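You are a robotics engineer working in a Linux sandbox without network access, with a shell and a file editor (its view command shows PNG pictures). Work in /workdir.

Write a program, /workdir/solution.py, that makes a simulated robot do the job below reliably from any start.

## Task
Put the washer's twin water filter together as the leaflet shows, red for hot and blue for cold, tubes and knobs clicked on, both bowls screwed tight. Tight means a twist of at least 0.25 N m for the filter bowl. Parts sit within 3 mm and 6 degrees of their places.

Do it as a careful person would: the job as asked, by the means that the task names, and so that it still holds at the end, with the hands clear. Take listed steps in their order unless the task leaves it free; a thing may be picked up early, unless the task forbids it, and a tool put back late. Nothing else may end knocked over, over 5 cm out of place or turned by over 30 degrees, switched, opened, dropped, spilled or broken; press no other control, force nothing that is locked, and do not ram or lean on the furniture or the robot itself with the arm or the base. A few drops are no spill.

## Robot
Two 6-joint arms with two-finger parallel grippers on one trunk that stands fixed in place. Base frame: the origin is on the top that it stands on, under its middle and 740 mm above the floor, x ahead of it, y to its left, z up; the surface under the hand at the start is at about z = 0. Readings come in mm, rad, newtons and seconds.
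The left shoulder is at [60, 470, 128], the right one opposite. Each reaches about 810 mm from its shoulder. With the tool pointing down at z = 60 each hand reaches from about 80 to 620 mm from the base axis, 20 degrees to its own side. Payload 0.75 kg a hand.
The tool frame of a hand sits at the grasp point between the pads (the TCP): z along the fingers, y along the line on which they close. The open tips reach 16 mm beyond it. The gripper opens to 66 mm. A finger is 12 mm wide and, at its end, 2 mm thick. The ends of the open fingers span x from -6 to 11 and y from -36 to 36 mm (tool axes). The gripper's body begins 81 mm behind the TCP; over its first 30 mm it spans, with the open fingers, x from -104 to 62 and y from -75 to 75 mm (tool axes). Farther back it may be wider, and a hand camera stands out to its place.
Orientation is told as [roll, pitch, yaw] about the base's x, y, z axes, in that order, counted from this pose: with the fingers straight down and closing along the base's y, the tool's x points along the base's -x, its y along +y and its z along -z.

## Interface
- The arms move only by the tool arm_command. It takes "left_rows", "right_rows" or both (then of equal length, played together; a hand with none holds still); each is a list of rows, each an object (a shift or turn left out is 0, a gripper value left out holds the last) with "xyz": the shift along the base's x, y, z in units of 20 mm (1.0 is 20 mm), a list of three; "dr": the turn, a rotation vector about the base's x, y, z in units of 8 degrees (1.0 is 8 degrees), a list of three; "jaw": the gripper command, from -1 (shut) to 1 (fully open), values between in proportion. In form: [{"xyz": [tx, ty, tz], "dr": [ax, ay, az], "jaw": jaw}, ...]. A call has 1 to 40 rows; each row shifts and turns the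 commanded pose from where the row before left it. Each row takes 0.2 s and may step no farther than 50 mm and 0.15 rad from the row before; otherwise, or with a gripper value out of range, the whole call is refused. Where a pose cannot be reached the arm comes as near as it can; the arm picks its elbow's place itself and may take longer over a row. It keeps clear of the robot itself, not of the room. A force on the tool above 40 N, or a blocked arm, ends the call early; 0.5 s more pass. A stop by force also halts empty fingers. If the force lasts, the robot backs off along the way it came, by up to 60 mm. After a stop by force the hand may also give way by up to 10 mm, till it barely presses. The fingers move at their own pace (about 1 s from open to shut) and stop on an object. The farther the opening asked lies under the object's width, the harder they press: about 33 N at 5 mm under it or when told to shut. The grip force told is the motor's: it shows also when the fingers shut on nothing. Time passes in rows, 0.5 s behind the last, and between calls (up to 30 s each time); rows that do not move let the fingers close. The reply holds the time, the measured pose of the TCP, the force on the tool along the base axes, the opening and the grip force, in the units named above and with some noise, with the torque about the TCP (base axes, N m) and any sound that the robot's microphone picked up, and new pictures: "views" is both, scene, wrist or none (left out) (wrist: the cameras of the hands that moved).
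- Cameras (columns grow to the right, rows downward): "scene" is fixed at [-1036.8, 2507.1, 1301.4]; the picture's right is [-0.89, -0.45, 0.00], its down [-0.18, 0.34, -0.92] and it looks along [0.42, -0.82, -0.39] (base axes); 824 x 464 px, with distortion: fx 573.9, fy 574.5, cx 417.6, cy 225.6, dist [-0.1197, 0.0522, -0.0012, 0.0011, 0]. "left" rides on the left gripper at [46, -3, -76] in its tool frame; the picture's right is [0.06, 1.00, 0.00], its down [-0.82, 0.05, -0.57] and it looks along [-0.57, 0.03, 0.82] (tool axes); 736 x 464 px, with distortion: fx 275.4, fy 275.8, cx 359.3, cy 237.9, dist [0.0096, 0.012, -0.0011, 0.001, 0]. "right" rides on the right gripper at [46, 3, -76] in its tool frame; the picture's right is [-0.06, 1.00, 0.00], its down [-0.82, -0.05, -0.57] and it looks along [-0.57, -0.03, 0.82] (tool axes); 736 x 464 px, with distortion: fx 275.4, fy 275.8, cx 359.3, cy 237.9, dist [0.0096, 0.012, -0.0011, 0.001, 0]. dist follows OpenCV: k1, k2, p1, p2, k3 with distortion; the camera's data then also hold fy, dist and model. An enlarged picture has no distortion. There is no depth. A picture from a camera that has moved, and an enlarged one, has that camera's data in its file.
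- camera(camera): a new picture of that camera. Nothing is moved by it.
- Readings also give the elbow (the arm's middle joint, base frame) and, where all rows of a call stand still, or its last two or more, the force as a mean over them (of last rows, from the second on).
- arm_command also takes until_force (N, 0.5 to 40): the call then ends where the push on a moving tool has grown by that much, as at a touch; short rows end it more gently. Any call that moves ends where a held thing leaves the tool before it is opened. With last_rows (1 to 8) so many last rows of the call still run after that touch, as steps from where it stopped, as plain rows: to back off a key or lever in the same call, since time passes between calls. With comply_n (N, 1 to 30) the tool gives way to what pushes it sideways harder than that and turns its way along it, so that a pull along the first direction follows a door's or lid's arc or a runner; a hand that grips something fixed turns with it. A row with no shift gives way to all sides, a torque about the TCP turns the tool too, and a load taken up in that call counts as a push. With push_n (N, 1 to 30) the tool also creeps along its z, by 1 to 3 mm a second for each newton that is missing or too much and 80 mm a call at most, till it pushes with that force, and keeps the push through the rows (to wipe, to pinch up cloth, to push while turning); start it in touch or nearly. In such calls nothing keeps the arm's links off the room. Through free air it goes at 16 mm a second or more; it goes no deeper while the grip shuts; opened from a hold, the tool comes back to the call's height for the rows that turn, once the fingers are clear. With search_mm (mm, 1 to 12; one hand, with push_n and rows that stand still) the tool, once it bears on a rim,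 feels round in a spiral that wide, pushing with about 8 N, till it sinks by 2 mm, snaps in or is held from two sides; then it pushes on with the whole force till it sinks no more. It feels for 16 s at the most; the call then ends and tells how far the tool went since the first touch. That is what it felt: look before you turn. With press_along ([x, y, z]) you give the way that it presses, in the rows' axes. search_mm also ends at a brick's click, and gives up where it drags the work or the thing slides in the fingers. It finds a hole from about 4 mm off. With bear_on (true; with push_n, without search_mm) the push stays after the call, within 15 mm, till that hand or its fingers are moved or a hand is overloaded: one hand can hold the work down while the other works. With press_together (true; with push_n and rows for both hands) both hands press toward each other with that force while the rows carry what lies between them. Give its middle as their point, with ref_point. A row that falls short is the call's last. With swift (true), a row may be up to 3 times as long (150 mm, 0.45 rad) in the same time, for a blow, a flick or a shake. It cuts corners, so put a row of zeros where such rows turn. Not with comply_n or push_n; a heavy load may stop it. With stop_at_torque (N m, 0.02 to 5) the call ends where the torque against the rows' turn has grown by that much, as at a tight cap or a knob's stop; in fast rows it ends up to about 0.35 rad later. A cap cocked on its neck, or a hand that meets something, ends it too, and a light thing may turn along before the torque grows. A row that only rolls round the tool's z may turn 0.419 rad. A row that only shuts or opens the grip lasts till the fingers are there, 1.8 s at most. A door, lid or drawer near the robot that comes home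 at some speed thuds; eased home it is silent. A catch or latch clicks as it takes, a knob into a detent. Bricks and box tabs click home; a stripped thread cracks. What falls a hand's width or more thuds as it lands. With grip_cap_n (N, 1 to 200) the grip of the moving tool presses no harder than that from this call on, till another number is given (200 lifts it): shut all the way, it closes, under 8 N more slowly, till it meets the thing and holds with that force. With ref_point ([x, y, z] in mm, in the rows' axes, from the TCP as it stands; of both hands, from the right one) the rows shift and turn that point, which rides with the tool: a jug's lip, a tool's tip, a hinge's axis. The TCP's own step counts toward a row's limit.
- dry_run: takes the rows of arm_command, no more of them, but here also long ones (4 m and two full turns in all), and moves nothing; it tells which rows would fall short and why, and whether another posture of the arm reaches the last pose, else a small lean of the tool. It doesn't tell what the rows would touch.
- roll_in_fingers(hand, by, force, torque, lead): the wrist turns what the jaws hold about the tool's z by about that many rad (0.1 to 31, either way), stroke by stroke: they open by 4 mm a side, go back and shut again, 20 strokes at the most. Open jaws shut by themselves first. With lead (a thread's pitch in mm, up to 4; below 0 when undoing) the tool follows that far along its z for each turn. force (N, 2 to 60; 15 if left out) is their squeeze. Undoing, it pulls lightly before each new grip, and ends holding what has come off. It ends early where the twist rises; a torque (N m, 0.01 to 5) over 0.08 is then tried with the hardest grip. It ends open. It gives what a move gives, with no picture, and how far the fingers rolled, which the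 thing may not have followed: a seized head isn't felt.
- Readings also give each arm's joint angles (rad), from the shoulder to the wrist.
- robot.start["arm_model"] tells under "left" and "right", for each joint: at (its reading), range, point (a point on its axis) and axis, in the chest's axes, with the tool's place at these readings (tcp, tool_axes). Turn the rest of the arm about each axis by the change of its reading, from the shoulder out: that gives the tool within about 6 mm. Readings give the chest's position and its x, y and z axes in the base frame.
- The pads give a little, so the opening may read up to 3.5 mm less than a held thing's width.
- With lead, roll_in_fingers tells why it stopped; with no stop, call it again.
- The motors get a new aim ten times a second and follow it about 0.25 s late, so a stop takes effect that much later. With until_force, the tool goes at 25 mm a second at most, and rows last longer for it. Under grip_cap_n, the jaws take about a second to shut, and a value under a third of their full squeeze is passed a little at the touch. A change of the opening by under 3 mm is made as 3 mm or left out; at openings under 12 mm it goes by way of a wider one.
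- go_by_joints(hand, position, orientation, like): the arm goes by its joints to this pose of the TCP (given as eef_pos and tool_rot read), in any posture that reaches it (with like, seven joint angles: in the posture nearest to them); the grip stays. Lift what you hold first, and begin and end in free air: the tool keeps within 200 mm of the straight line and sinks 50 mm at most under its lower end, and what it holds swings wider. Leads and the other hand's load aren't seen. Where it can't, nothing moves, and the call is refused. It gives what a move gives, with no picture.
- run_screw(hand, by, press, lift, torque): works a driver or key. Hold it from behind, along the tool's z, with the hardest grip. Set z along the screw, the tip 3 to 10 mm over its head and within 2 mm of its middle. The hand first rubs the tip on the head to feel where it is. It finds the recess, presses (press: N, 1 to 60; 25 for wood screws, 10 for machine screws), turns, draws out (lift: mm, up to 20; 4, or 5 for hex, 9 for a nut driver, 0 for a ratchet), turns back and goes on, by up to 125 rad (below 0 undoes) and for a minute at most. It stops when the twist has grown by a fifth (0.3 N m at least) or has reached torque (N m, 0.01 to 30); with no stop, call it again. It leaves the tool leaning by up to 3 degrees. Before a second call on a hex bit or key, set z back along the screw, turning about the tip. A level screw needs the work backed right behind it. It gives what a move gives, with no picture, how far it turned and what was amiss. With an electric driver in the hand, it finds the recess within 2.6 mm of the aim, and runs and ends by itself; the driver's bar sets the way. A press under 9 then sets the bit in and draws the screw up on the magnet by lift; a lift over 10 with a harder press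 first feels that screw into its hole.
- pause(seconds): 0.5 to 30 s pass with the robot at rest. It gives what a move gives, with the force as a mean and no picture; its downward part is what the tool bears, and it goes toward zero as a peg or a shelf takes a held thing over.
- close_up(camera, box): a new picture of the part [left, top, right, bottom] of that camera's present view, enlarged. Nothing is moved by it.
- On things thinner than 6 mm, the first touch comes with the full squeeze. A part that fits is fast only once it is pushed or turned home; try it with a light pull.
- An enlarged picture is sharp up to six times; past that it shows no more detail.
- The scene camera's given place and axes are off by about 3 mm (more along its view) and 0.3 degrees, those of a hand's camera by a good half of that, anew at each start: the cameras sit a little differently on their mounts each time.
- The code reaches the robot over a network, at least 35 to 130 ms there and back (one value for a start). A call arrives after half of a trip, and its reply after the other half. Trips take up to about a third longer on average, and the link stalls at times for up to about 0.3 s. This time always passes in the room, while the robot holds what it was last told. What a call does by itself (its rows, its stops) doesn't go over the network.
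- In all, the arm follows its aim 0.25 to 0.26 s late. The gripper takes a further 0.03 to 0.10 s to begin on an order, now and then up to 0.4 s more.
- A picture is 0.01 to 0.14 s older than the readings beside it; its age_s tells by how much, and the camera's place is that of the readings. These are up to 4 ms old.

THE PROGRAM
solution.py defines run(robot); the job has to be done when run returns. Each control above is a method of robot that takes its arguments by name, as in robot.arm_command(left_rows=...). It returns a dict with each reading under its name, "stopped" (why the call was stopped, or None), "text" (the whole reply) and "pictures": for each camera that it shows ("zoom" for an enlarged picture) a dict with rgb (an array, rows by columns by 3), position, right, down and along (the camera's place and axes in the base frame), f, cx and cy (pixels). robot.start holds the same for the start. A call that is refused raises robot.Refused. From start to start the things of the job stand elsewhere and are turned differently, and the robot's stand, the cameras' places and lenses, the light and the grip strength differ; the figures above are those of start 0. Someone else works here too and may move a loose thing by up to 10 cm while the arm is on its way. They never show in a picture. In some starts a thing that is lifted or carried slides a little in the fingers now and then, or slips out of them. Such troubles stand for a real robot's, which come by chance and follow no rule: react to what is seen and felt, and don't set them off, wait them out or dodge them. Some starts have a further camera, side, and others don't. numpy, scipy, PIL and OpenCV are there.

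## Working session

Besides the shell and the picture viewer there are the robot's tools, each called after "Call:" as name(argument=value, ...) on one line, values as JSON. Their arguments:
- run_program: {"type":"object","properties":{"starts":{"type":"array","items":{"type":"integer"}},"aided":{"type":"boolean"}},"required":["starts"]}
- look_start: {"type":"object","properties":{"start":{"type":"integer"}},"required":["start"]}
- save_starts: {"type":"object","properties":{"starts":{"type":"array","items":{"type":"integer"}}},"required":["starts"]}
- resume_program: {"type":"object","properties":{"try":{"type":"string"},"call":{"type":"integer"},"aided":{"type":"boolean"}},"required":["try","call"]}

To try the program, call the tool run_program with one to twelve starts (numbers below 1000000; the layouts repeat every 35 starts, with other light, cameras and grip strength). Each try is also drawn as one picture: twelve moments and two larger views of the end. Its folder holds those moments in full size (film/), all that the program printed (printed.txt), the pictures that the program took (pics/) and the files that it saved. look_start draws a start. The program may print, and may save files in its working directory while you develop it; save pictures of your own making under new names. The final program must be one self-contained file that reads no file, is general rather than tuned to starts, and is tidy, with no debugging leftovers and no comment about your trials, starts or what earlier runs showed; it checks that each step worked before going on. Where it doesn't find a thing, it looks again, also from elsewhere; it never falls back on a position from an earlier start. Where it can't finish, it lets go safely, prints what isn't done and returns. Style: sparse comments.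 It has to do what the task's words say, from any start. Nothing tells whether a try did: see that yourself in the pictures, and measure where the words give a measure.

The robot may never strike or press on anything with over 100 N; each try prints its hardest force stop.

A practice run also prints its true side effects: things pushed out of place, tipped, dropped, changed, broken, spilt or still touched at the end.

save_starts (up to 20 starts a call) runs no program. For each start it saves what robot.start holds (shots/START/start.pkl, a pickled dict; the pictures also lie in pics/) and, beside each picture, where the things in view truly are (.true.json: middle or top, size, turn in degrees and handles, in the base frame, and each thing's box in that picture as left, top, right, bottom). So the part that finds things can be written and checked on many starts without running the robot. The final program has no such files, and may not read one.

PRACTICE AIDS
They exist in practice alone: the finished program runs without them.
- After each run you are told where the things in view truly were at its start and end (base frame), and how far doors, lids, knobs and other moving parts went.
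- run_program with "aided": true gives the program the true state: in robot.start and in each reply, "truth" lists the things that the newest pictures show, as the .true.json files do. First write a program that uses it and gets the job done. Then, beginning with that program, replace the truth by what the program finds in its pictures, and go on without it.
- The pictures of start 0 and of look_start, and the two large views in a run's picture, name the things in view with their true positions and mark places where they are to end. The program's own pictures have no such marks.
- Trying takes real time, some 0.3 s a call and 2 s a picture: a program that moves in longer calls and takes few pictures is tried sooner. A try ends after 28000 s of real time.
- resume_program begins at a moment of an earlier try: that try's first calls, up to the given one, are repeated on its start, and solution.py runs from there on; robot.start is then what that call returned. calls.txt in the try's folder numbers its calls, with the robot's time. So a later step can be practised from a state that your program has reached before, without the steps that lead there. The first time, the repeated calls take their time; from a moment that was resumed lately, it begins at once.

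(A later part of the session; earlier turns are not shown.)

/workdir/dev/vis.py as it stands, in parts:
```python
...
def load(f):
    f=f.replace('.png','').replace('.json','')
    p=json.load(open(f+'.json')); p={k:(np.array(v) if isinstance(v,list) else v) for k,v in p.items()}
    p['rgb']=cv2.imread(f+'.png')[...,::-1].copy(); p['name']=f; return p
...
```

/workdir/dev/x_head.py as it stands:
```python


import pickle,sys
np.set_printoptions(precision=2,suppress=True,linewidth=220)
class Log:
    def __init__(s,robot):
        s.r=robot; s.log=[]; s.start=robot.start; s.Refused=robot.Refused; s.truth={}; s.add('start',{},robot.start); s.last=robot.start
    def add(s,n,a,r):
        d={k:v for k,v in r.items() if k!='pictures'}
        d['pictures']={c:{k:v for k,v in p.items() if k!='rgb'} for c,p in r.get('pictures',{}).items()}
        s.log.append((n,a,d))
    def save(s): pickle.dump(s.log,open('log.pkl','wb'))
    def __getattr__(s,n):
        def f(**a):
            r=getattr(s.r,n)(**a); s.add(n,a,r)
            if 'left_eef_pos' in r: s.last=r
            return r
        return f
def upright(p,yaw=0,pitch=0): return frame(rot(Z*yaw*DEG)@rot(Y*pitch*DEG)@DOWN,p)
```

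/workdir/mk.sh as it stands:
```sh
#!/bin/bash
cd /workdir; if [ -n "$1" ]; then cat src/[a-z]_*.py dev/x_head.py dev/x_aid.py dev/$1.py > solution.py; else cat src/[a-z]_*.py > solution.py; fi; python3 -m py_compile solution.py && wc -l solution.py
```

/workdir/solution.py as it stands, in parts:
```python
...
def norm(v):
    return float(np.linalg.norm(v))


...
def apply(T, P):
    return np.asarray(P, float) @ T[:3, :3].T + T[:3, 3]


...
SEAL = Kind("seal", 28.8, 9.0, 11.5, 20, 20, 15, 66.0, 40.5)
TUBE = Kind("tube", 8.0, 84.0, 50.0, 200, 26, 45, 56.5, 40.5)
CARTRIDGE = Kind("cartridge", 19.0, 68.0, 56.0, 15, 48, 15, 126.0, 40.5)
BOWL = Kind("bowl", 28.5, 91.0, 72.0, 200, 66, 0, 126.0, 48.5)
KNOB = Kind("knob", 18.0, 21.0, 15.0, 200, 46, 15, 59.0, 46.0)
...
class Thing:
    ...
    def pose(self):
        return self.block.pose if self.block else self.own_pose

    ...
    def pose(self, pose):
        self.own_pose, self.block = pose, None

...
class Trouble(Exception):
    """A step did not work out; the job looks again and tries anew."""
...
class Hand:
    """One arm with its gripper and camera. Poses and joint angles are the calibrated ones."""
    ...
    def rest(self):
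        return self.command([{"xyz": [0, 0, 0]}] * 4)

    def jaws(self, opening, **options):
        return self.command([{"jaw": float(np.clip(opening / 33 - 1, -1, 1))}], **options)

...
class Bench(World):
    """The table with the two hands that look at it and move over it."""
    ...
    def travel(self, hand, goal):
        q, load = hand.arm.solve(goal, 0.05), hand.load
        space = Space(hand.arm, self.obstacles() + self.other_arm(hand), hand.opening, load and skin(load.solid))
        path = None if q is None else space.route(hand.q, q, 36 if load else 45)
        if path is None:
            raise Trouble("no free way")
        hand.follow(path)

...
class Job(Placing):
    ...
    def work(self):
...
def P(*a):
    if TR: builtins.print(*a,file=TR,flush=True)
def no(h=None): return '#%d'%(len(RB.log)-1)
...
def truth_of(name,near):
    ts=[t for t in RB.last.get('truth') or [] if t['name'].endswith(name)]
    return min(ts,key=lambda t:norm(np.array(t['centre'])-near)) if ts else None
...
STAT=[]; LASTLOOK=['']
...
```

Call:
run_program(starts=[161,105,93,144,172,177,186,199], aided=true)

```text
start 161: the program ran to its end; ended at 966 s after 619 calls; force stops 1, the hardest at 40 N; side effects: none; picture: runs/039_start161/film.png
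truly, at the start (base frame, mm): filter manifold middle [215.0, -35.0, 31.0], turned 117.0 degrees; bowl seal middle [116.0, 331.0, 5.0], turned -81.0 degrees; red cartridge middle [199.0, -247.0, 34.0], turned 109.0 degrees; bowl seal middle [400.0, 16.0, 5.0], turned -60.0 degrees; blue cartridge middle [209.0, 173.0, 34.0], turned 3.0 degrees; strainer tube middle [293.0, 384.0, 42.0], turned -126.0 degrees; filter bowl middle [449.0, 156.0, 28.0], turned -2.0 degrees; red valve knob middle [378.0, 445.0, 11.0], turned -111.0 degrees; strainer tube middle [423.0, -224.0, 42.0], turned -123.0 degrees; filter bowl middle [295.0, -405.0, 28.0], turned -148.0 degrees; blue valve knob middle [397.0, -146.0, 11.0], turned -164.0 degrees; holder block middle [423.0, -224.0, 11.0], turned -123.0 degrees; holder block middle [293.0, 384.0, 11.0], turned -126.0 degrees; leaflet middle [632.0, -25.0, 133.0], turned -84.0 degrees
truly, at the end (base frame, mm): filter manifold middle [214.0, -33.0, 31.0], turned 117.0 degrees; bowl seal middle [188.0, 18.0, 44.0], turned -29.0 degrees; red cartridge middle [240.0, -86.0, 74.0], turned 164.0 degrees; bowl seal middle [241.0, -85.0, 44.0], turned -63.0 degrees; blue cartridge middle [187.0, 19.0, 74.0], turned 7.0 degrees; filter bowl middle [188.0, 18.0, 94.0], turned 121.0 degrees; red valve knob middle [271.0, -148.0, 57.0], turned -55.0 degrees; filter bowl middle [240.0, -85.0, 94.0], turned -113.0 degrees; blue valve knob middle [156.0, 81.0, 57.0], turned 43.0 degrees; holder block middle [293.0, 383.0, 11.0], turned -126.0 degrees; holder block middle [422.0, -225.0, 11.0], turned -123.0 degrees
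fitted 10 227MB s high15 +push_home s high15 +push_home t t c c b b b b k k k

start 105: the program ran to its end; ended at 1222 s after 766 calls; force stops 0; side effects: none; picture: runs/039_start105/film.png
truly, at the start (base frame, mm): filter manifold middle [274.0, 28.0, 31.0], turned -91.0 degrees; bowl seal middle [191.0, 464.0, 5.0], turned 85.0 degrees; red cartridge middle [371.0, -301.0, 34.0], turned -92.0 degrees; bowl seal middle [401.0, -18.0, 5.0], turned 168.0 degrees; blue cartridge middle [337.0, 324.0, 34.0], turned -54.0 degrees; strainer tube middle [302.0, 412.0, 42.0], turned -87.0 degrees; filter bowl middle [412.0, 160.0, 28.0], turned -103.0 degrees; red valve knob middle [154.0, 302.0, 11.0], turned 74.0 degrees; strainer tube middle [273.0, -198.0, 42.0], turned -65.0 degrees; filter bowl middle [435.0, -103.0, 28.0], turned -87.0 degrees; blue valve knob middle [104.0, 53.0, 11.0], turned 6.0 degrees; holder block middle [273.0, -198.0, 11.0], turned -65.0 degrees; holder block middle [302.0, 412.0, 11.0], turned -87.0 degrees; leaflet middle [604.0, -14.0, 133.0], turned -88.0 degrees
truly, at the end (base frame, mm): filter manifold middle [273.0, 28.0, 31.0], turned -90.0 degrees; bowl seal middle [275.0, 85.0, 44.0], turned -178.0 degrees; red cartridge middle [274.0, 86.0, 74.0], turned -43.0 degrees; bowl seal middle [272.0, -29.0, 44.0], turned 97.0 degrees; blue cartridge middle [273.0, -30.0, 74.0], turned 50.0 degrees; strainer tube middle [274.0, 86.0, 82.0], turned -134.0 degrees; filter bowl middle [274.0, 86.0, 94.0], turned 141.0 degrees; red valve knob middle [274.0, 156.0, 57.0], turned 44.0 degrees; strainer tube middle [273.0, -30.0, 82.0], turned -53.0 degrees; filter bowl middle [273.0, -30.0, 94.0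], turned 155.0 degrees; blue valve knob middle [272.0, -100.0, 57.0], turned 101.0 degrees; holder block middle [301.0, 410.0, 11.0], turned -87.0 degrees; holder block middle [274.0, -199.0, 11.0], turned -64.0 degrees
fitted 10 288MB s !stopped in row 23 (left hand): the held thing left the tool; the comma#55 s !stopped in row 1 (left hand): the held thing left the tool; the comman#100 s +take_over +push_home high4 +push_home s !stopped in row 10 (right hand): the held thing left the tool; the comm#191 s high14 +push_home high12 +push_home high10 +push_home t t c c c b b b b k k

start 93: the program ran to its end; ended at 1039 s after 689 calls; force stops 0; side effects: none; picture: runs/039_start93/film.png
truly, at the start (base frame, mm): filter manifold middle [361.0, 5.0, 31.0], turned -84.0 degrees; bowl seal middle [144.0, 207.0, 5.0], turned -6.0 degrees; red cartridge middle [134.0, 27.0, 34.0], turned 180.0 degrees; bowl seal middle [234.0, -324.0, 5.0], turned -175.0 degrees; blue cartridge middle [218.0, 500.0, 34.0], turned 14.0 degrees; strainer tube middle [280.0, 363.0, 42.0], turned -80.0 degrees; filter bowl middle [500.0, 434.0, 28.0], turned -29.0 degrees; red valve knob middle [411.0, 316.0, 11.0], turned -138.0 degrees; strainer tube middle [445.0, -226.0, 42.0], turned -101.0 degrees; filter bowl middle [336.0, -317.0, 28.0], turned -79.0 degrees; blue valve knob middle [165.0, -248.0, 11.0], turned 147.0 degrees; holder block middle [280.0, 363.0, 11.0], turned -80.0 degrees; leaflet middle [576.0, 138.0, 133.0], turned -86.0 degrees; holder block middle [445.0, -226.0, 11.0], turned -101.0 degrees
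truly, at the end (base frame, mm): filter manifold middle [358.0, 2.0, 31.0], turned -85.0 degrees; bowl seal middle [352.0, 59.0, 44.0], turned 1.0 degrees; red cartridge middle [353.0, 61.0, 74.0], turned -163.0 degrees; bowl seal middle [364.0, -55.0, 44.0], turned -144.0 degrees; blue cartridge middle [364.0, -55.0, 74.0], turned -141.0 degrees; strainer tube middle [353.0, 60.0, 82.0], turned -96.0 degrees; filter bowl middle [353.0, 60.0, 94.0], turned 140.0 degrees; red valve knob middle [346.0, 130.0, 57.0], turned -132.0 degrees; strainer tube middle [363.0, -55.0, 82.0], turned -81.0 degrees; filter bowl middle [363.0, -55.0, 94.0], turned -110.0 degrees; blue valve knob middle [370.0, -125.0, 57.0], turned 179.0 degrees; holder block middle [281.0, 363.0, 11.0], turned -81.0 degrees; holder block middle [444.0, -226.0, 11.0], turned -101.0 degrees
fitted 10 373MB s !the seal is not where it was#42 s high9 +push_home s high16 +push_home t t c c c b !stopped in row 4 (left hand): the held thing left the tool; the comman#361 b b b b b k k

start 144: the program ran to its end; ended at 1064 s after 663 calls; force stops 0; side effects: none; picture: runs/039_start144/film.png
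truly, at the start (base frame, mm): filter manifold middle [305.0, 30.0, 31.0], turned -90.0 degrees; bowl seal middle [439.0, 166.0, 5.0], turned 120.0 degrees; red cartridge middle [95.0, -229.0, 34.0], turned -111.0 degrees; bowl seal middle [193.0, -219.0, 5.0], turned 91.0 degrees; blue cartridge middle [281.0, 387.0, 34.0], turned 42.0 degrees; strainer tube middle [404.0, 403.0, 42.0], turned -116.0 degrees; filter bowl middle [440.0, 37.0, 28.0], turned -64.0 degrees; red valve knob middle [161.0, 4.0, 11.0], turned 175.0 degrees; strainer tube middle [322.0, -241.0, 42.0], turned -104.0 degrees; filter bowl middle [444.0, -134.0, 28.0], turned -111.0 degrees; blue valve knob middle [400.0, -218.0, 11.0], turned -88.0 degrees; holder block middle [322.0, -241.0, 11.0], turned -104.0 degrees; leaflet middle [618.0, 94.0, 133.0], turned -93.0 degrees; holder block middle [404.0, 403.0, 11.0], turned -116.0 degrees
truly, at the end (base frame, mm): filter manifold middle [303.0, 28.0, 31.0], turned -90.0 degrees; bowl seal middle [302.0, 85.0, 44.0], turned 109.0 degrees; red cartridge middle [302.0, 87.0, 74.0], turned -43.0 degrees; bowl seal middle [303.0, -30.0, 44.0], turned 83.0 degrees; blue cartridge middle [303.0, -30.0, 74.0], turned -7.0 degrees; strainer tube middle [303.0, 86.0, 82.0], turned -154.0 degrees; filter bowl middle [303.0, 86.0, 94.0], turned -14.0 degrees; red valve knob middle [303.0, 156.0, 57.0], turned 175.0 degrees; strainer tube middle [302.0, -30.0, 82.0], turned -84.0 degrees; filter bowl middle [302.0, -30.0, 94.0], turned 158.0 degrees; blue valve knob middle [302.0, -100.0, 57.0], turned -43.0 degrees; holder block middle [405.0, 403.0, 11.0], turned -116.0 degrees; holder block middle [322.0, -241.0, 11.0], turned -104.0 degrees
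fitted 10 371MB s s high11 +push_home t +push_home t c c c b !stopped in row 4 (left hand): the held thing left the tool; the comman#359 b b !stopped in row 4 (left hand): the held thing left the tool; the comman#403 b b !stopped in row 29 (right hand): the held thing left the tool; the comm#489 b b k k

start 172: the program ran to its end; ended at 1031 s after 631 calls; force stops 0; side effects: none; picture: runs/039_start172/film.png
truly, at the start (base frame, mm): filter manifold middle [237.0, 11.0, 31.0], turned 85.0 degrees; red cartridge middle [433.0, -254.0, 34.0], turned -79.0 degrees; bowl seal middle [228.0, -291.0, 5.0], turned -14.0 degrees; blue cartridge middle [354.0, 29.0, 34.0], turned -49.0 degrees; filter bowl middle [389.0, 313.0, 28.0], turned 126.0 degrees; strainer tube middle [333.0, -271.0, 42.0], turned -59.0 degrees; filter bowl middle [376.0, -129.0, 28.0], turned -152.0 degrees; leaflet middle [583.0, -22.0, 133.0], turned -94.0 degrees; holder block middle [333.0, -271.0, 11.0], turned -59.0 degrees
truly, at the end (base frame, mm): filter manifold middle [237.0, 11.0, 31.0], turned 85.0 degrees; bowl seal middle [243.0, 68.0, 44.0], turned 20.0 degrees; red cartridge middle [231.0, -47.0, 74.0], turned -69.0 degrees; blue cartridge middle [243.0, 69.0, 74.0], turned -142.0 degrees; strainer tube middle [243.0, 69.0, 82.0], turned 173.0 degrees; filter bowl middle [243.0, 69.0, 94.0], turned -93.0 degrees; strainer tube middle [232.0, -47.0, 82.0], turned 22.0 degrees; filter bowl middle [232.0, -47.0, 94.0], turned 134.0 degrees; blue valve knob middle [249.0, 139.0, 57.0], turned 164.0 degrees; holder block middle [334.0, -271.0, 11.0], turned -59.0 degrees
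fitted 10 280MB s high13 +push_home s !the seal is not where it was#110 s high13 +push_home t t +push_home c c b b b b b k k +search k k

start 177: the program ran to its end; ended at 828 s after 536 calls; force stops 0; side effects: none; picture: runs/039_start177/film.png
truly, at the start (base frame, mm): filter manifold middle [262.0, 24.0, 31.0], turned -89.0 degrees; bowl seal middle [202.0, 300.0, 5.0], turned -136.0 degrees; red cartridge middle [420.0, -233.0, 34.0], turned 26.0 degrees; bowl seal middle [112.0, -207.0, 5.0], turned -96.0 degrees; blue cartridge middle [216.0, 399.0, 34.0], turned 131.0 degrees; strainer tube middle [353.0, 314.0, 42.0], turned -83.0 degrees; filter bowl middle [391.0, 61.0, 28.0], turned -174.0 degrees; red valve knob middle [98.0, -22.0, 11.0], turned 146.0 degrees; strainer tube middle [255.0, -405.0, 42.0], turned -99.0 degrees; filter bowl middle [445.0, -353.0, 28.0], turned 57.0 degrees; blue valve knob middle [252.0, -195.0, 11.0], turned -104.0 degrees; leaflet middle [588.0, 27.0, 133.0], turned -96.0 degrees; holder block middle [255.0, -405.0, 11.0], turned -99.0 degrees; holder block middle [353.0, 314.0, 11.0], turned -83.0 degrees
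truly, at the end (base frame, mm): filter manifold middle [261.0, 24.0, 31.0], turned -89.0 degrees; bowl seal middle [260.0, 81.0, 44.0], turned -114.0 degrees; red cartridge middle [261.0, 83.0, 74.0], turned 42.0 degrees; blue cartridge middle [262.0, -35.0, 74.0], turned -146.0 degrees; strainer tube middle [261.0, 82.0, 82.0], turned -124.0 degrees; filter bowl middle [261.0, 82.0, 94.0], turned -72.0 degrees; red valve knob middle [260.0, 152.0, 57.0], turned 86.0 degrees; strainer tube middle [262.0, -34.0, 82.0], turned -80.0 degrees; filter bowl middle [262.0, -34.0, 94.0], turned 175.0 degrees; blue valve knob middle [263.0, -104.0, 57.0], turned -99.0 degrees; holder block middle [256.0, -405.0, 11.0], turned -99.0 degrees; holder block middle [352.0, 314.0, 11.0], turned -84.0 degrees
fitted 10 230MB s high12 +push_home s t t c c b b b b k k

start 186: the program ran to its end; ended at 884 s after 562 calls; force stops 0; side effects: none; picture: runs/039_start186/film.png
truly, at the start (base frame, mm): filter manifold middle [204.0, -26.0, 31.0], turned -76.0 degrees; bowl seal middle [76.0, 270.0, 5.0], turned 30.0 degrees; red cartridge middle [538.0, -222.0, 34.0], turned 172.0 degrees; bowl seal middle [263.0, -447.0, 5.0], turned 159.0 degrees; blue cartridge middle [353.0, 421.0, 34.0], turned 2.0 degrees; strainer tube middle [357.0, 345.0, 42.0], turned -118.0 degrees; filter bowl middle [423.0, 18.0, 28.0], turned 53.0 degrees; red valve knob middle [415.0, 201.0, 11.0], turned -117.0 degrees; strainer tube middle [361.0, -319.0, 42.0], turned -122.0 degrees; filter bowl middle [351.0, -111.0, 28.0], turned 179.0 degrees; blue valve knob middle [124.0, -304.0, 11.0], turned 14.0 degrees; holder block middle [361.0, -319.0, 11.0], turned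 -122.0 degrees; leaflet middle [625.0, 97.0, 133.0], turned -95.0 degrees; holder block middle [357.0, 345.0, 11.0], turned -118.0 degrees
truly, at the end (base frame, mm): filter manifold middle [203.0, -26.0, 31.0], turned -76.0 degrees; bowl seal middle [190.0, 30.0, 44.0], turned 91.0 degrees; red cartridge middle [189.0, 30.0, 74.0], turned 149.0 degrees; blue cartridge middle [217.0, -83.0, 74.0], turned 64.0 degrees; strainer tube middle [189.0, 31.0, 82.0], turned -110.0 degrees; filter bowl middle [189.0, 31.0, 94.0], turned -52.0 degrees; red valve knob middle [173.0, 99.0, 57.0], turned -163.0 degrees; strainer tube middle [217.0, -82.0, 82.0], turned -95.0 degrees; filter bowl middle [217.0, -82.0, 94.0], turned -62.0 degrees; blue valve knob middle [234.0, -150.0, 57.0], turned 41.0 degrees; holder block middle [357.0, 345.0, 11.0], turned -118.0 degrees; holder block middle [361.0, -319.0, 11.0], turned -122.0 degrees
fitted 10 282MB s s !the seal is not where it was#80 s t t c c b b b b b k k

start 199: the program ran to its end; ended at 928 s after 573 calls; force stops 0; side effects: none; picture: runs/039_start199/film.png
truly, at the start (base frame, mm): filter manifold middle [200.0, -90.0, 31.0], turned -91.0 degrees; bowl seal middle [136.0, 299.0, 5.0], turned -20.0 degrees; red cartridge middle [204.0, -340.0, 34.0], turned 64.0 degrees; bowl seal middle [-19.0, -219.0, 5.0], turned -46.0 degrees; blue cartridge middle [323.0, 48.0, 34.0], turned -171.0 degrees; strainer tube middle [349.0, 293.0, 42.0], turned -56.0 degrees; filter bowl middle [356.0, -58.0, 28.0], turned 48.0 degrees; red valve knob middle [261.0, 151.0, 11.0], turned -20.0 degrees; strainer tube middle [377.0, -416.0, 42.0], turned -58.0 degrees; filter bowl middle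 [335.0, -241.0, 28.0], turned -124.0 degrees; blue valve knob middle [223.0, -462.0, 11.0], turned -74.0 degrees; holder block middle [377.0, -416.0, 11.0], turned -58.0 degrees; holder block middle [349.0, 293.0, 11.0], turned -56.0 degrees; leaflet middle [553.0, -125.0, 133.0], turned -90.0 degrees
truly, at the end (base frame, mm): filter manifold middle [196.0, -88.0, 31.0], turned -90.0 degrees; bowl seal middle [195.0, -31.0, 44.0], turned 15.0 degrees; red cartridge middle [196.0, -29.0, 74.0], turned -15.0 degrees; bowl seal middle [196.0, -145.0, 44.0], turned -132.0 degrees; blue cartridge middle [197.0, -146.0, 74.0], turned -170.0 degrees; strainer tube middle [196.0, -30.0, 82.0], turned -73.0 degrees; filter bowl middle [196.0, -30.0, 94.0], turned -83.0 degrees; red valve knob middle [196.0, 40.0, 57.0], turned -54.0 degrees; strainer tube middle [197.0, -146.0, 82.0], turned -14.0 degrees; filter bowl middle [197.0, -146.0, 94.0], turned 174.0 degrees; blue valve knob middle [197.0, -216.0, 57.0], turned 2.0 degrees; holder block middle [377.0, -415.0, 11.0], turned -58.0 degrees; holder block middle [350.0, 293.0, 11.0], turned -56.0 degrees
fitted 10 231MB s s s s t t c high8 +push_home high4 +push_home c b b b b k k
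```

```bash
cd /workdir && grep -n -E "^(==|!!|RECOVER|PICK|SET| hunt| update| take_over| inspect| push_home| take_up|  SOUND)" runs/039_start105/trace.txt | cut -c1-220 | head -70
```

```text
1: update #37 14 itu:0.79 itu:0.79 missing []
2:== seal red #37 t67
3:PICK #37 seal left [191. 463.   5.] tilt 0 grip 0
4: update #40 1 cse:0.91 missing []
10:  SOUND #55 ['heard: thud']
11:!! follow #55 stopped in row 23 (left hand): the held thing left the tool; the commanded pose is now the measured one
12:RECOVER #55
13: hunt #70 seal 5 [('0.96', array([394., 250.,  10.]), 4, '')]
14: update #70 5 cbl:0.98 ckn:0.89 cca:0.79 cca:0.74 cbo:0.81 cbo:0.81 cse:0.99 missing []
15:== seal red #70 t140
16:PICK #70 seal left [394. 250.  10.] tilt 4 grip 0
17: update #72 1 cbo:0.79 cse:0.88 cse:0.85 missing []
27:!! follow #100 stopped in row 1 (left hand): the held thing left the tool; the commanded pose is now the measured one
28:RECOVER #100
29: hunt #116 seal 5 [('0.78', array([280.,  85.,  50.]), 8, 'T[275  86  50]/170')]
30: update #116 5 cbl:0.98 ckn:0.84 cca:0.68 ckn:0.94 cbo:0.77 cbo:0.83 cse:0.95 missing []
31:== seal red #116 t217
32: take_over #116
33: inspect #122 seal 0.72/111 high 2.0 R[-58.  -0.  50.]/170
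34: push_home #123
36: inspect #147 seal 0.85/117 high 4.0 R[-58.   1.  48.]/174
37: push_home #148
39: inspect #177 seal 0.78/91 high 0.3 
40:== seal blue #179 t298
41:PICK #179 seal right [406. -20.   5.] tilt 0 grip 0
42: update #182 1 ckn:0.84 ckn:0.75 cse:0.75 missing []
46:SET #190 [ 120. -180.    0.] 1.0
47:!! follow #191 stopped in row 10 (right hand): the held thing left the tool; the commanded pose is now the measured one
48:RECOVER #191
49: hunt #207 seal 5 [('0.82', array([216., -85.,  16.]), 19, 'T[209 -84  13]/162')]
50: update #207 5 cbl:0.96 ckn:0.98 ckn:0.84 cca:0.57 cbo:0.74 cbo:0.71 missing []
51:== seal blue #207 t352
52:PICK #207 seal right [216. -85.  16.] tilt 20 grip 0
53: update #210 1 cbl:0.99 ckn:0.78 cbo:0.85 cse:0.64 missing []
67: inspect #247 seal 0.67/143 high 13.7 R[59.  0. 59.]/168
69: push_home #248
74: inspect #281 seal 0.75/139 high 11.9 R[59.  0. 56.]/166
75: push_home #282
80: inspect #313 seal 0.75/134 high 10.4 R[59.  0. 55.]/165
81: push_home #314
83: inspect #335 seal 0.58/104 high -0.3 R[58. -1. 45.]/180
84:== tube red #337 t537
85:PICK #337 tube left [308. 411.  42.] tilt 0 grip 0
86: update #340 1 cbl:0.99 missing []
98:  SOUND #365 ['heard: snap']
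100: inspect #371 tube 0.94/102 high 0.1 R[-58.   0.  82.]/0
101:== tube blue #374 t594
102:PICK #374 tube right [ 281. -199.   41.] tilt 0 grip 0
103: update #377 1 cbl:0.97 cca:0.67 cbo:0.93 cbo:0.90 missing []
113:  SOUND #397 ['heard: snap']
115: inspect #403 tube 0.85/102 high 0.1 R[58.  0. 82.]/0
116:== cartridge red #406 t649
117:PICK #406 red cartridge right [ 379. -302.   34.] tilt 0 grip 0
118: update #408 1 cbl:0.76 cca:0.77 missing []
122:SET #415 [140. -40.   0.] 1.0
126:== cartridge red #424 t678
127:PICK #424 red cartridge left [139. -40.  34.] tilt 0 grip 0
128: update #427 1 cbl:0.90 cca:0.81 missing []
140: inspect #458 cartridge 0.99/73 high -0.4 R[-59.  -0.  74.]/0
141:== cartridge blue #460 t742
142:PICK #460 blue cartridge left [342. 327.  34.] tilt 0 grip 15
143: update #462 1 cca:0.70 missing []
156: inspect #506 cartridge 0.91/81 high 0.4 R[57.  1. 74.]/1
157:== bowl red #508 t808
158:PICK #508 bowl left [420. 158.  27.] tilt 90 grip 60
159: update #510 1 cbo:0.93 missing []
163:SET #517 [420. 280.   0.] 1.0
167:== bowl red #526 t843
168:PICK #526 bowl left [421. 282.  48.] tilt 2 grip 0
169: update #528 1 cbo:0.79 missing []
```

```bash
cd /workdir && for s in 93 144; do echo "--- $s"; grep -n -E "^(==|!!|RECOVER|PICK|SET| hunt| update| take_over| inspect| push_home| take_up|  SOUND| load)" runs/039_start$s/trace.txt | cut -c1-200 | sed -n '/== bowl/,/== knob/p'; done
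```

```text
--- 93
122:== bowl red #352 t538
123:PICK #352 bowl left [500. 432.  28.] tilt 89 grip 60
124: update #355 1 ckn:0.64 cbo:0.84 missing []
127:!! follow #361 stopped in row 4 (left hand): the held thing left the tool; the commanded pose is now the measured one
128:RECOVER #361
129: hunt #377 bowl 5 [('0.87', array([538., 421.,  24.]), 90, 'T[534 419  28]/90')]
130: update #377 5 cbl:0.92 ckn:1.00 missing []
131:== bowl red #377 t582
132:PICK #377 bowl left [538. 421.  24.] tilt 91 grip 120
133: update #379 1 cbo:0.67 missing []
136: load #386 0.71/151 [-1.19  0.54 10.61] [ 0.88 -0.01  0.47] w 55.1
137:SET #386 [161. 197.  28.] 0.0
138: load #389 0.75/151 [-0.98  0.08 10.57] [ 0.87 -0.01  0.5 ] w 55.1
141:== bowl red #396 t630
142:PICK #396 bowl left [202. 218.  27.] tilt 88 grip 45
143: update #398 1 cbo:0.95 missing []
146: load #405 0.79/151 [ 0.02 -0.12  9.62] [ 0.71  0.01 -0.71] w 55.9
147:SET #405 [180. 200.   0.] 1.0
148: load #407 0.66/151 [-0.12 -0.05  9.79] [ 0.71  0.01 -0.71] w 55.9
151:== bowl red #414 t667
152:PICK #414 bowl left [181. 201.  45.] tilt 1 grip 0
153: update #416 1 ckn:0.93 cbo:0.79 cbo:0.87 missing []
156: load #423 0.86/154 [-1.27  0.6  35.18] [ 0.   -0.01 -1.  ] w 55.1
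175: inspect #514 bowl 0.71/185 high -0.6 R[-57.3  -0.   94. ]/0
176:== bowl blue #516 t792
177:PICK #516 bowl right [ 345. -317.   27.] tilt 91 grip 45
178: update #519 1 cbo:0.66 missing []
181: load #526 0.90/165 [ 1.03  0.05 11.97] [ 0.74  0.   -0.67] w 54.4
182:SET #526 [ 340. -320.    0.] 1.0
183: load #528 0.64/165 [ 0.78 -0.26 12.26] [ 0.73  0.01 -0.68] w 54.4
186:== bowl blue #535 t827
187:PICK #535 bowl right [ 340. -321.   47.] tilt 0 grip 0
188: update #537 1 cbl:0.85 cbo:0.78 missing []
191: load #544 0.77/153 [-0.1  -0.04 35.92] [ 0.    0.01 -1.  ] w 55.5
207: inspect #624 bowl 0.68/185 high -1.0 R[57.2  0.  94. ]/0
208:== knob red #626 t945
--- 144
115:== bowl red #349 t509
116:PICK #349 bowl left [443.  30.  28.] tilt 90 grip 90
117: update #351 1 cbo:0.64 missing []
120: load #358 0.72/149 [-0.07  0.09 11.22] [ 1.   -0.01  0.02] w 54.8
121:SET #358 [ 96. 128.  28.] 0.0
122:!! follow #359 stopped in row 4 (left hand): the held thing left the tool; the commanded pose is now the measured one
123:RECOVER #359
124: hunt #375 bowl 5 [('0.90', array([473.,  52.,  24.]), 89, 'T[466  60  28]/90')]
125: update #375 5 cbl:0.97 ckn:0.99 cbo:0.78 missing []
126:== bowl red #375 t554
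127:PICK #375 bowl left [473.  52.  24.] tilt 89 grip 60
128: update #377 1 cbo:0.78 missing []
131: load #384 0.85/160 [-16.27   0.11  15.73] [ 0.87  0.01 -0.49] w 54.5
132:SET #384 [300. 300.   0.] 1.0
133: load #386 0.91/160 [-16.3    0.11  15.56] [ 0.87  0.01 -0.49] w 54.5
136:== bowl red #393 t604
137:PICK #393 bowl left [300. 302.  44.] tilt 1 grip 0
138: update #395 1 cbl:1.00 cbo:0.71 missing []
142:!! follow #403 stopped in row 4 (left hand): the held thing left the tool; the commanded pose is now the measured one
143:RECOVER #403
144: hunt #419 bowl 5 [('0.67', array([297., 299.,  45.]), 3, 'T[292 304  46]/0')]
145: update #419 5 cbl:1.00 ckn:1.00 ckn:0.95 missing []
146:== bowl red #419 t646
147:PICK #419 bowl left [297. 299.  45.] tilt 4 grip 0
148: update #421 1 cbl:0.99 cbo:0.65 missing []
151: load #428 0.88/156 [ 0.06  0.09 36.25] [-0.   -0.01 -1.  ] w 55.7
164: inspect #476 bowl 0.78/184 high 0.3 R[-58.   0.  94.]/0
165:== bowl blue #478 t751
166:PICK #478 bowl right [ 448. -139.   28.] tilt 90 grip 60
167: update #481 1 ckn:0.97 cbo:0.75 missing []
170: load #488 0.79/159 [-14.74   0.22  18.95] [ 0.88 -0.   -0.48] w 54.8
171:SET #488 [ 480. -320.    0.] 1.0
172:!! follow #489 stopped in row 29 (right hand): the held thing left the tool; the commanded pose is now the measured one
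173:RECOVER #489
174: hunt #505 bowl 5 [('0.88', array([ 488., -255.,   20.]), 89, 'T[ 482 -247   28]/90')]
175: update #505 5 ckn:0.94 missing []
176:== bowl blue #505 t802
177:PICK #505 bowl right [ 488. -255.   20.] tilt 89 grip 60
178: update #507 1 ckn:0.92 cbo:0.53 missing []
181: load #514 0.96/162 [-13.45  -0.08  17.28] [ 0.87  0.01 -0.49] w 55.7
182:SET #514 [ 480. -320.    0.] 1.0
183: load #516 0.70/162 [-13.46  -0.13  17.57] [ 0.87  0.01 -0.49] w 55.7
186:== bowl blue #523 t853
187:PICK #523 bowl right [ 479. -319.   45.] tilt 2 grip 0
188: update #525 1 ckn:0.87 cbo:0.80 missing []
191: load #532 0.83/156 [-1.04  0.02 35.89] [ 0.  0. -1.] w 55.7
206: inspect #602 bowl 0.55/184 high -0.3 R[58. -1. 94.]/0
207:== knob red #604 t968
```

```bash
cd /workdir && cp -r src backup/src_039 && ./mk.sh && cp solution.py backup/solution_039.py && cat > dev/e18.py <<'EOF'
def go(job):
    rng=np.random.default_rng(int(__import__('os').getcwd().split('start')[-1])+7)
    CH={SEAL:.15,TUBE:.7,CARTRIDGE:.6,BOWL:.2,KNOB:.7}
    left={k:sum(rng.random(2)<p) for k,p in CH.items()}
    follow=Hand.follow; travel=Bench.travel; mode=[0]
    def tr(b,h,goal):
        mode[0]=bool(h.load and left[h.load.kind]>0 and rng.random()<.6 and norm(goal[:3,3]-h.pose[:3,3])>60)
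        try: return travel(b,h,goal)
        finally: mode[0]=0
    def fo(h,path,**o):
        if not mode[0]: return follow(h,path,**o)
        left[h.load.kind]-=1; follow(h,path[:1+int(rng.random()*len(path))])
        c=apply(h.pose,h.load.centre); h.jaws(66,grip_cap_n=200); h.rest(); t=truth_of(h.load.kind.name,c)
        P('DROP',no(),h.load,c.round()); STAT.append('DROP')
        raise Trouble('drop')
    Hand.follow=fo; Bench.travel=tr
    job.work()
EOF
./mk.sh e18; grep -n -A12 "== cartridge red" runs/039_start199/trace.txt | cut -c1-200 | head -5; sed -n '/== cartridge red/,/== cartridge blue/p' runs/039_start199/trace.txt | cut -c1-200
```

```text
2059 solution.py
2211 solution.py
91:== cartridge red #225 t362
92-PICK #225 red cartridge right [ 209. -340.   34.] tilt 1 grip 0
93- update #227 1 cca:0.70 cbo:0.94 cbo:0.68 missing []
94- sight #227 red cartridge 0.68/145 [ 211.01 -339.92   30.48] T[ 204 -340   34]/0
95- sight #229 red cartridge 0.71/142 [ 210.01 -340.28   32.49] T[ 204 -340   34]/0
== cartridge red #225 t362
PICK #225 red cartridge right [ 209. -340.   34.] tilt 1 grip 0
 update #227 1 cca:0.70 cbo:0.94 cbo:0.68 missing []
 sight #227 red cartridge 0.68/145 [ 211.01 -339.92   30.48] T[ 204 -340   34]/0
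 sight #229 red cartridge 0.71/142 [ 210.01 -340.28   32.49] T[ 204 -340   34]/0
 load #234 0.62/114 [ 2.04  0.06 30.17] [ 0.01 -0.   -1.  ] w 37.0
  foot #236 [  0.49   0.19 148.65] l 0.59 m 0.89/395 chi 3 [-59.3   0.6 182.6] R[-59.  -1. 184.]/2
  foot #238 [  1.52  -0.56 132.96] l 0.59 m 0.90/385 chi 1 [-57.6   1.6 167. ] R[-57.   0. 168.]/0
  foot #241 [ -0.69  -0.29 128.69] l 0.61 m 0.90/377 chi 0 [-57.8  -0.4 162.7] R[-57.  -2. 164.]/1
  press 4 z166.1 #243 t391 F [2.8, 10.3, 2.4] Tz 0.0 w 37.0 15.9 
  foot #244 [  0.62  -0.36 102.04] l 0.60 m 0.91/347 chi 2 [-57.2   0.4 136. ] R[-57.  -1. 137.]/1
  press 4 z127.2 #246 t397 F [1.4, 4.4, 4.2] Tz -0.03 w 37.0 16.1 
  roll #248 0.60 q6 1.80 Tz 0.44 F [2.1 2.4 5.5] z 113.7  
  roll #250 0.60 q6 1.82 Tz 0.13 F [ 4.7 -1.6 11.8] z 108.2  
  roll #252 0.60 q6 1.35 Tz -0.04 F [ 0.5  0.  -1.3] z 104.5 stopped in row 4 (right hand): the held  
 inspect #258 cartridge 0.97/81 high 7.6 R[-58.  -1.  84.]/0
 push_home #258
  press 20 z132.1 #269 t435 F [1.3, 1.6, 21.9] Tz -0.01 w 26.6 2.3 
 inspect #274 cartridge 0.89/72 high 4.2 R[-59.   0.  80.]/1
 push_home #274
 inspect #291 cartridge 0.92/69 high -1.2 R[-59.   0.  74.]/0
== cartridge blue #293 t466
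```

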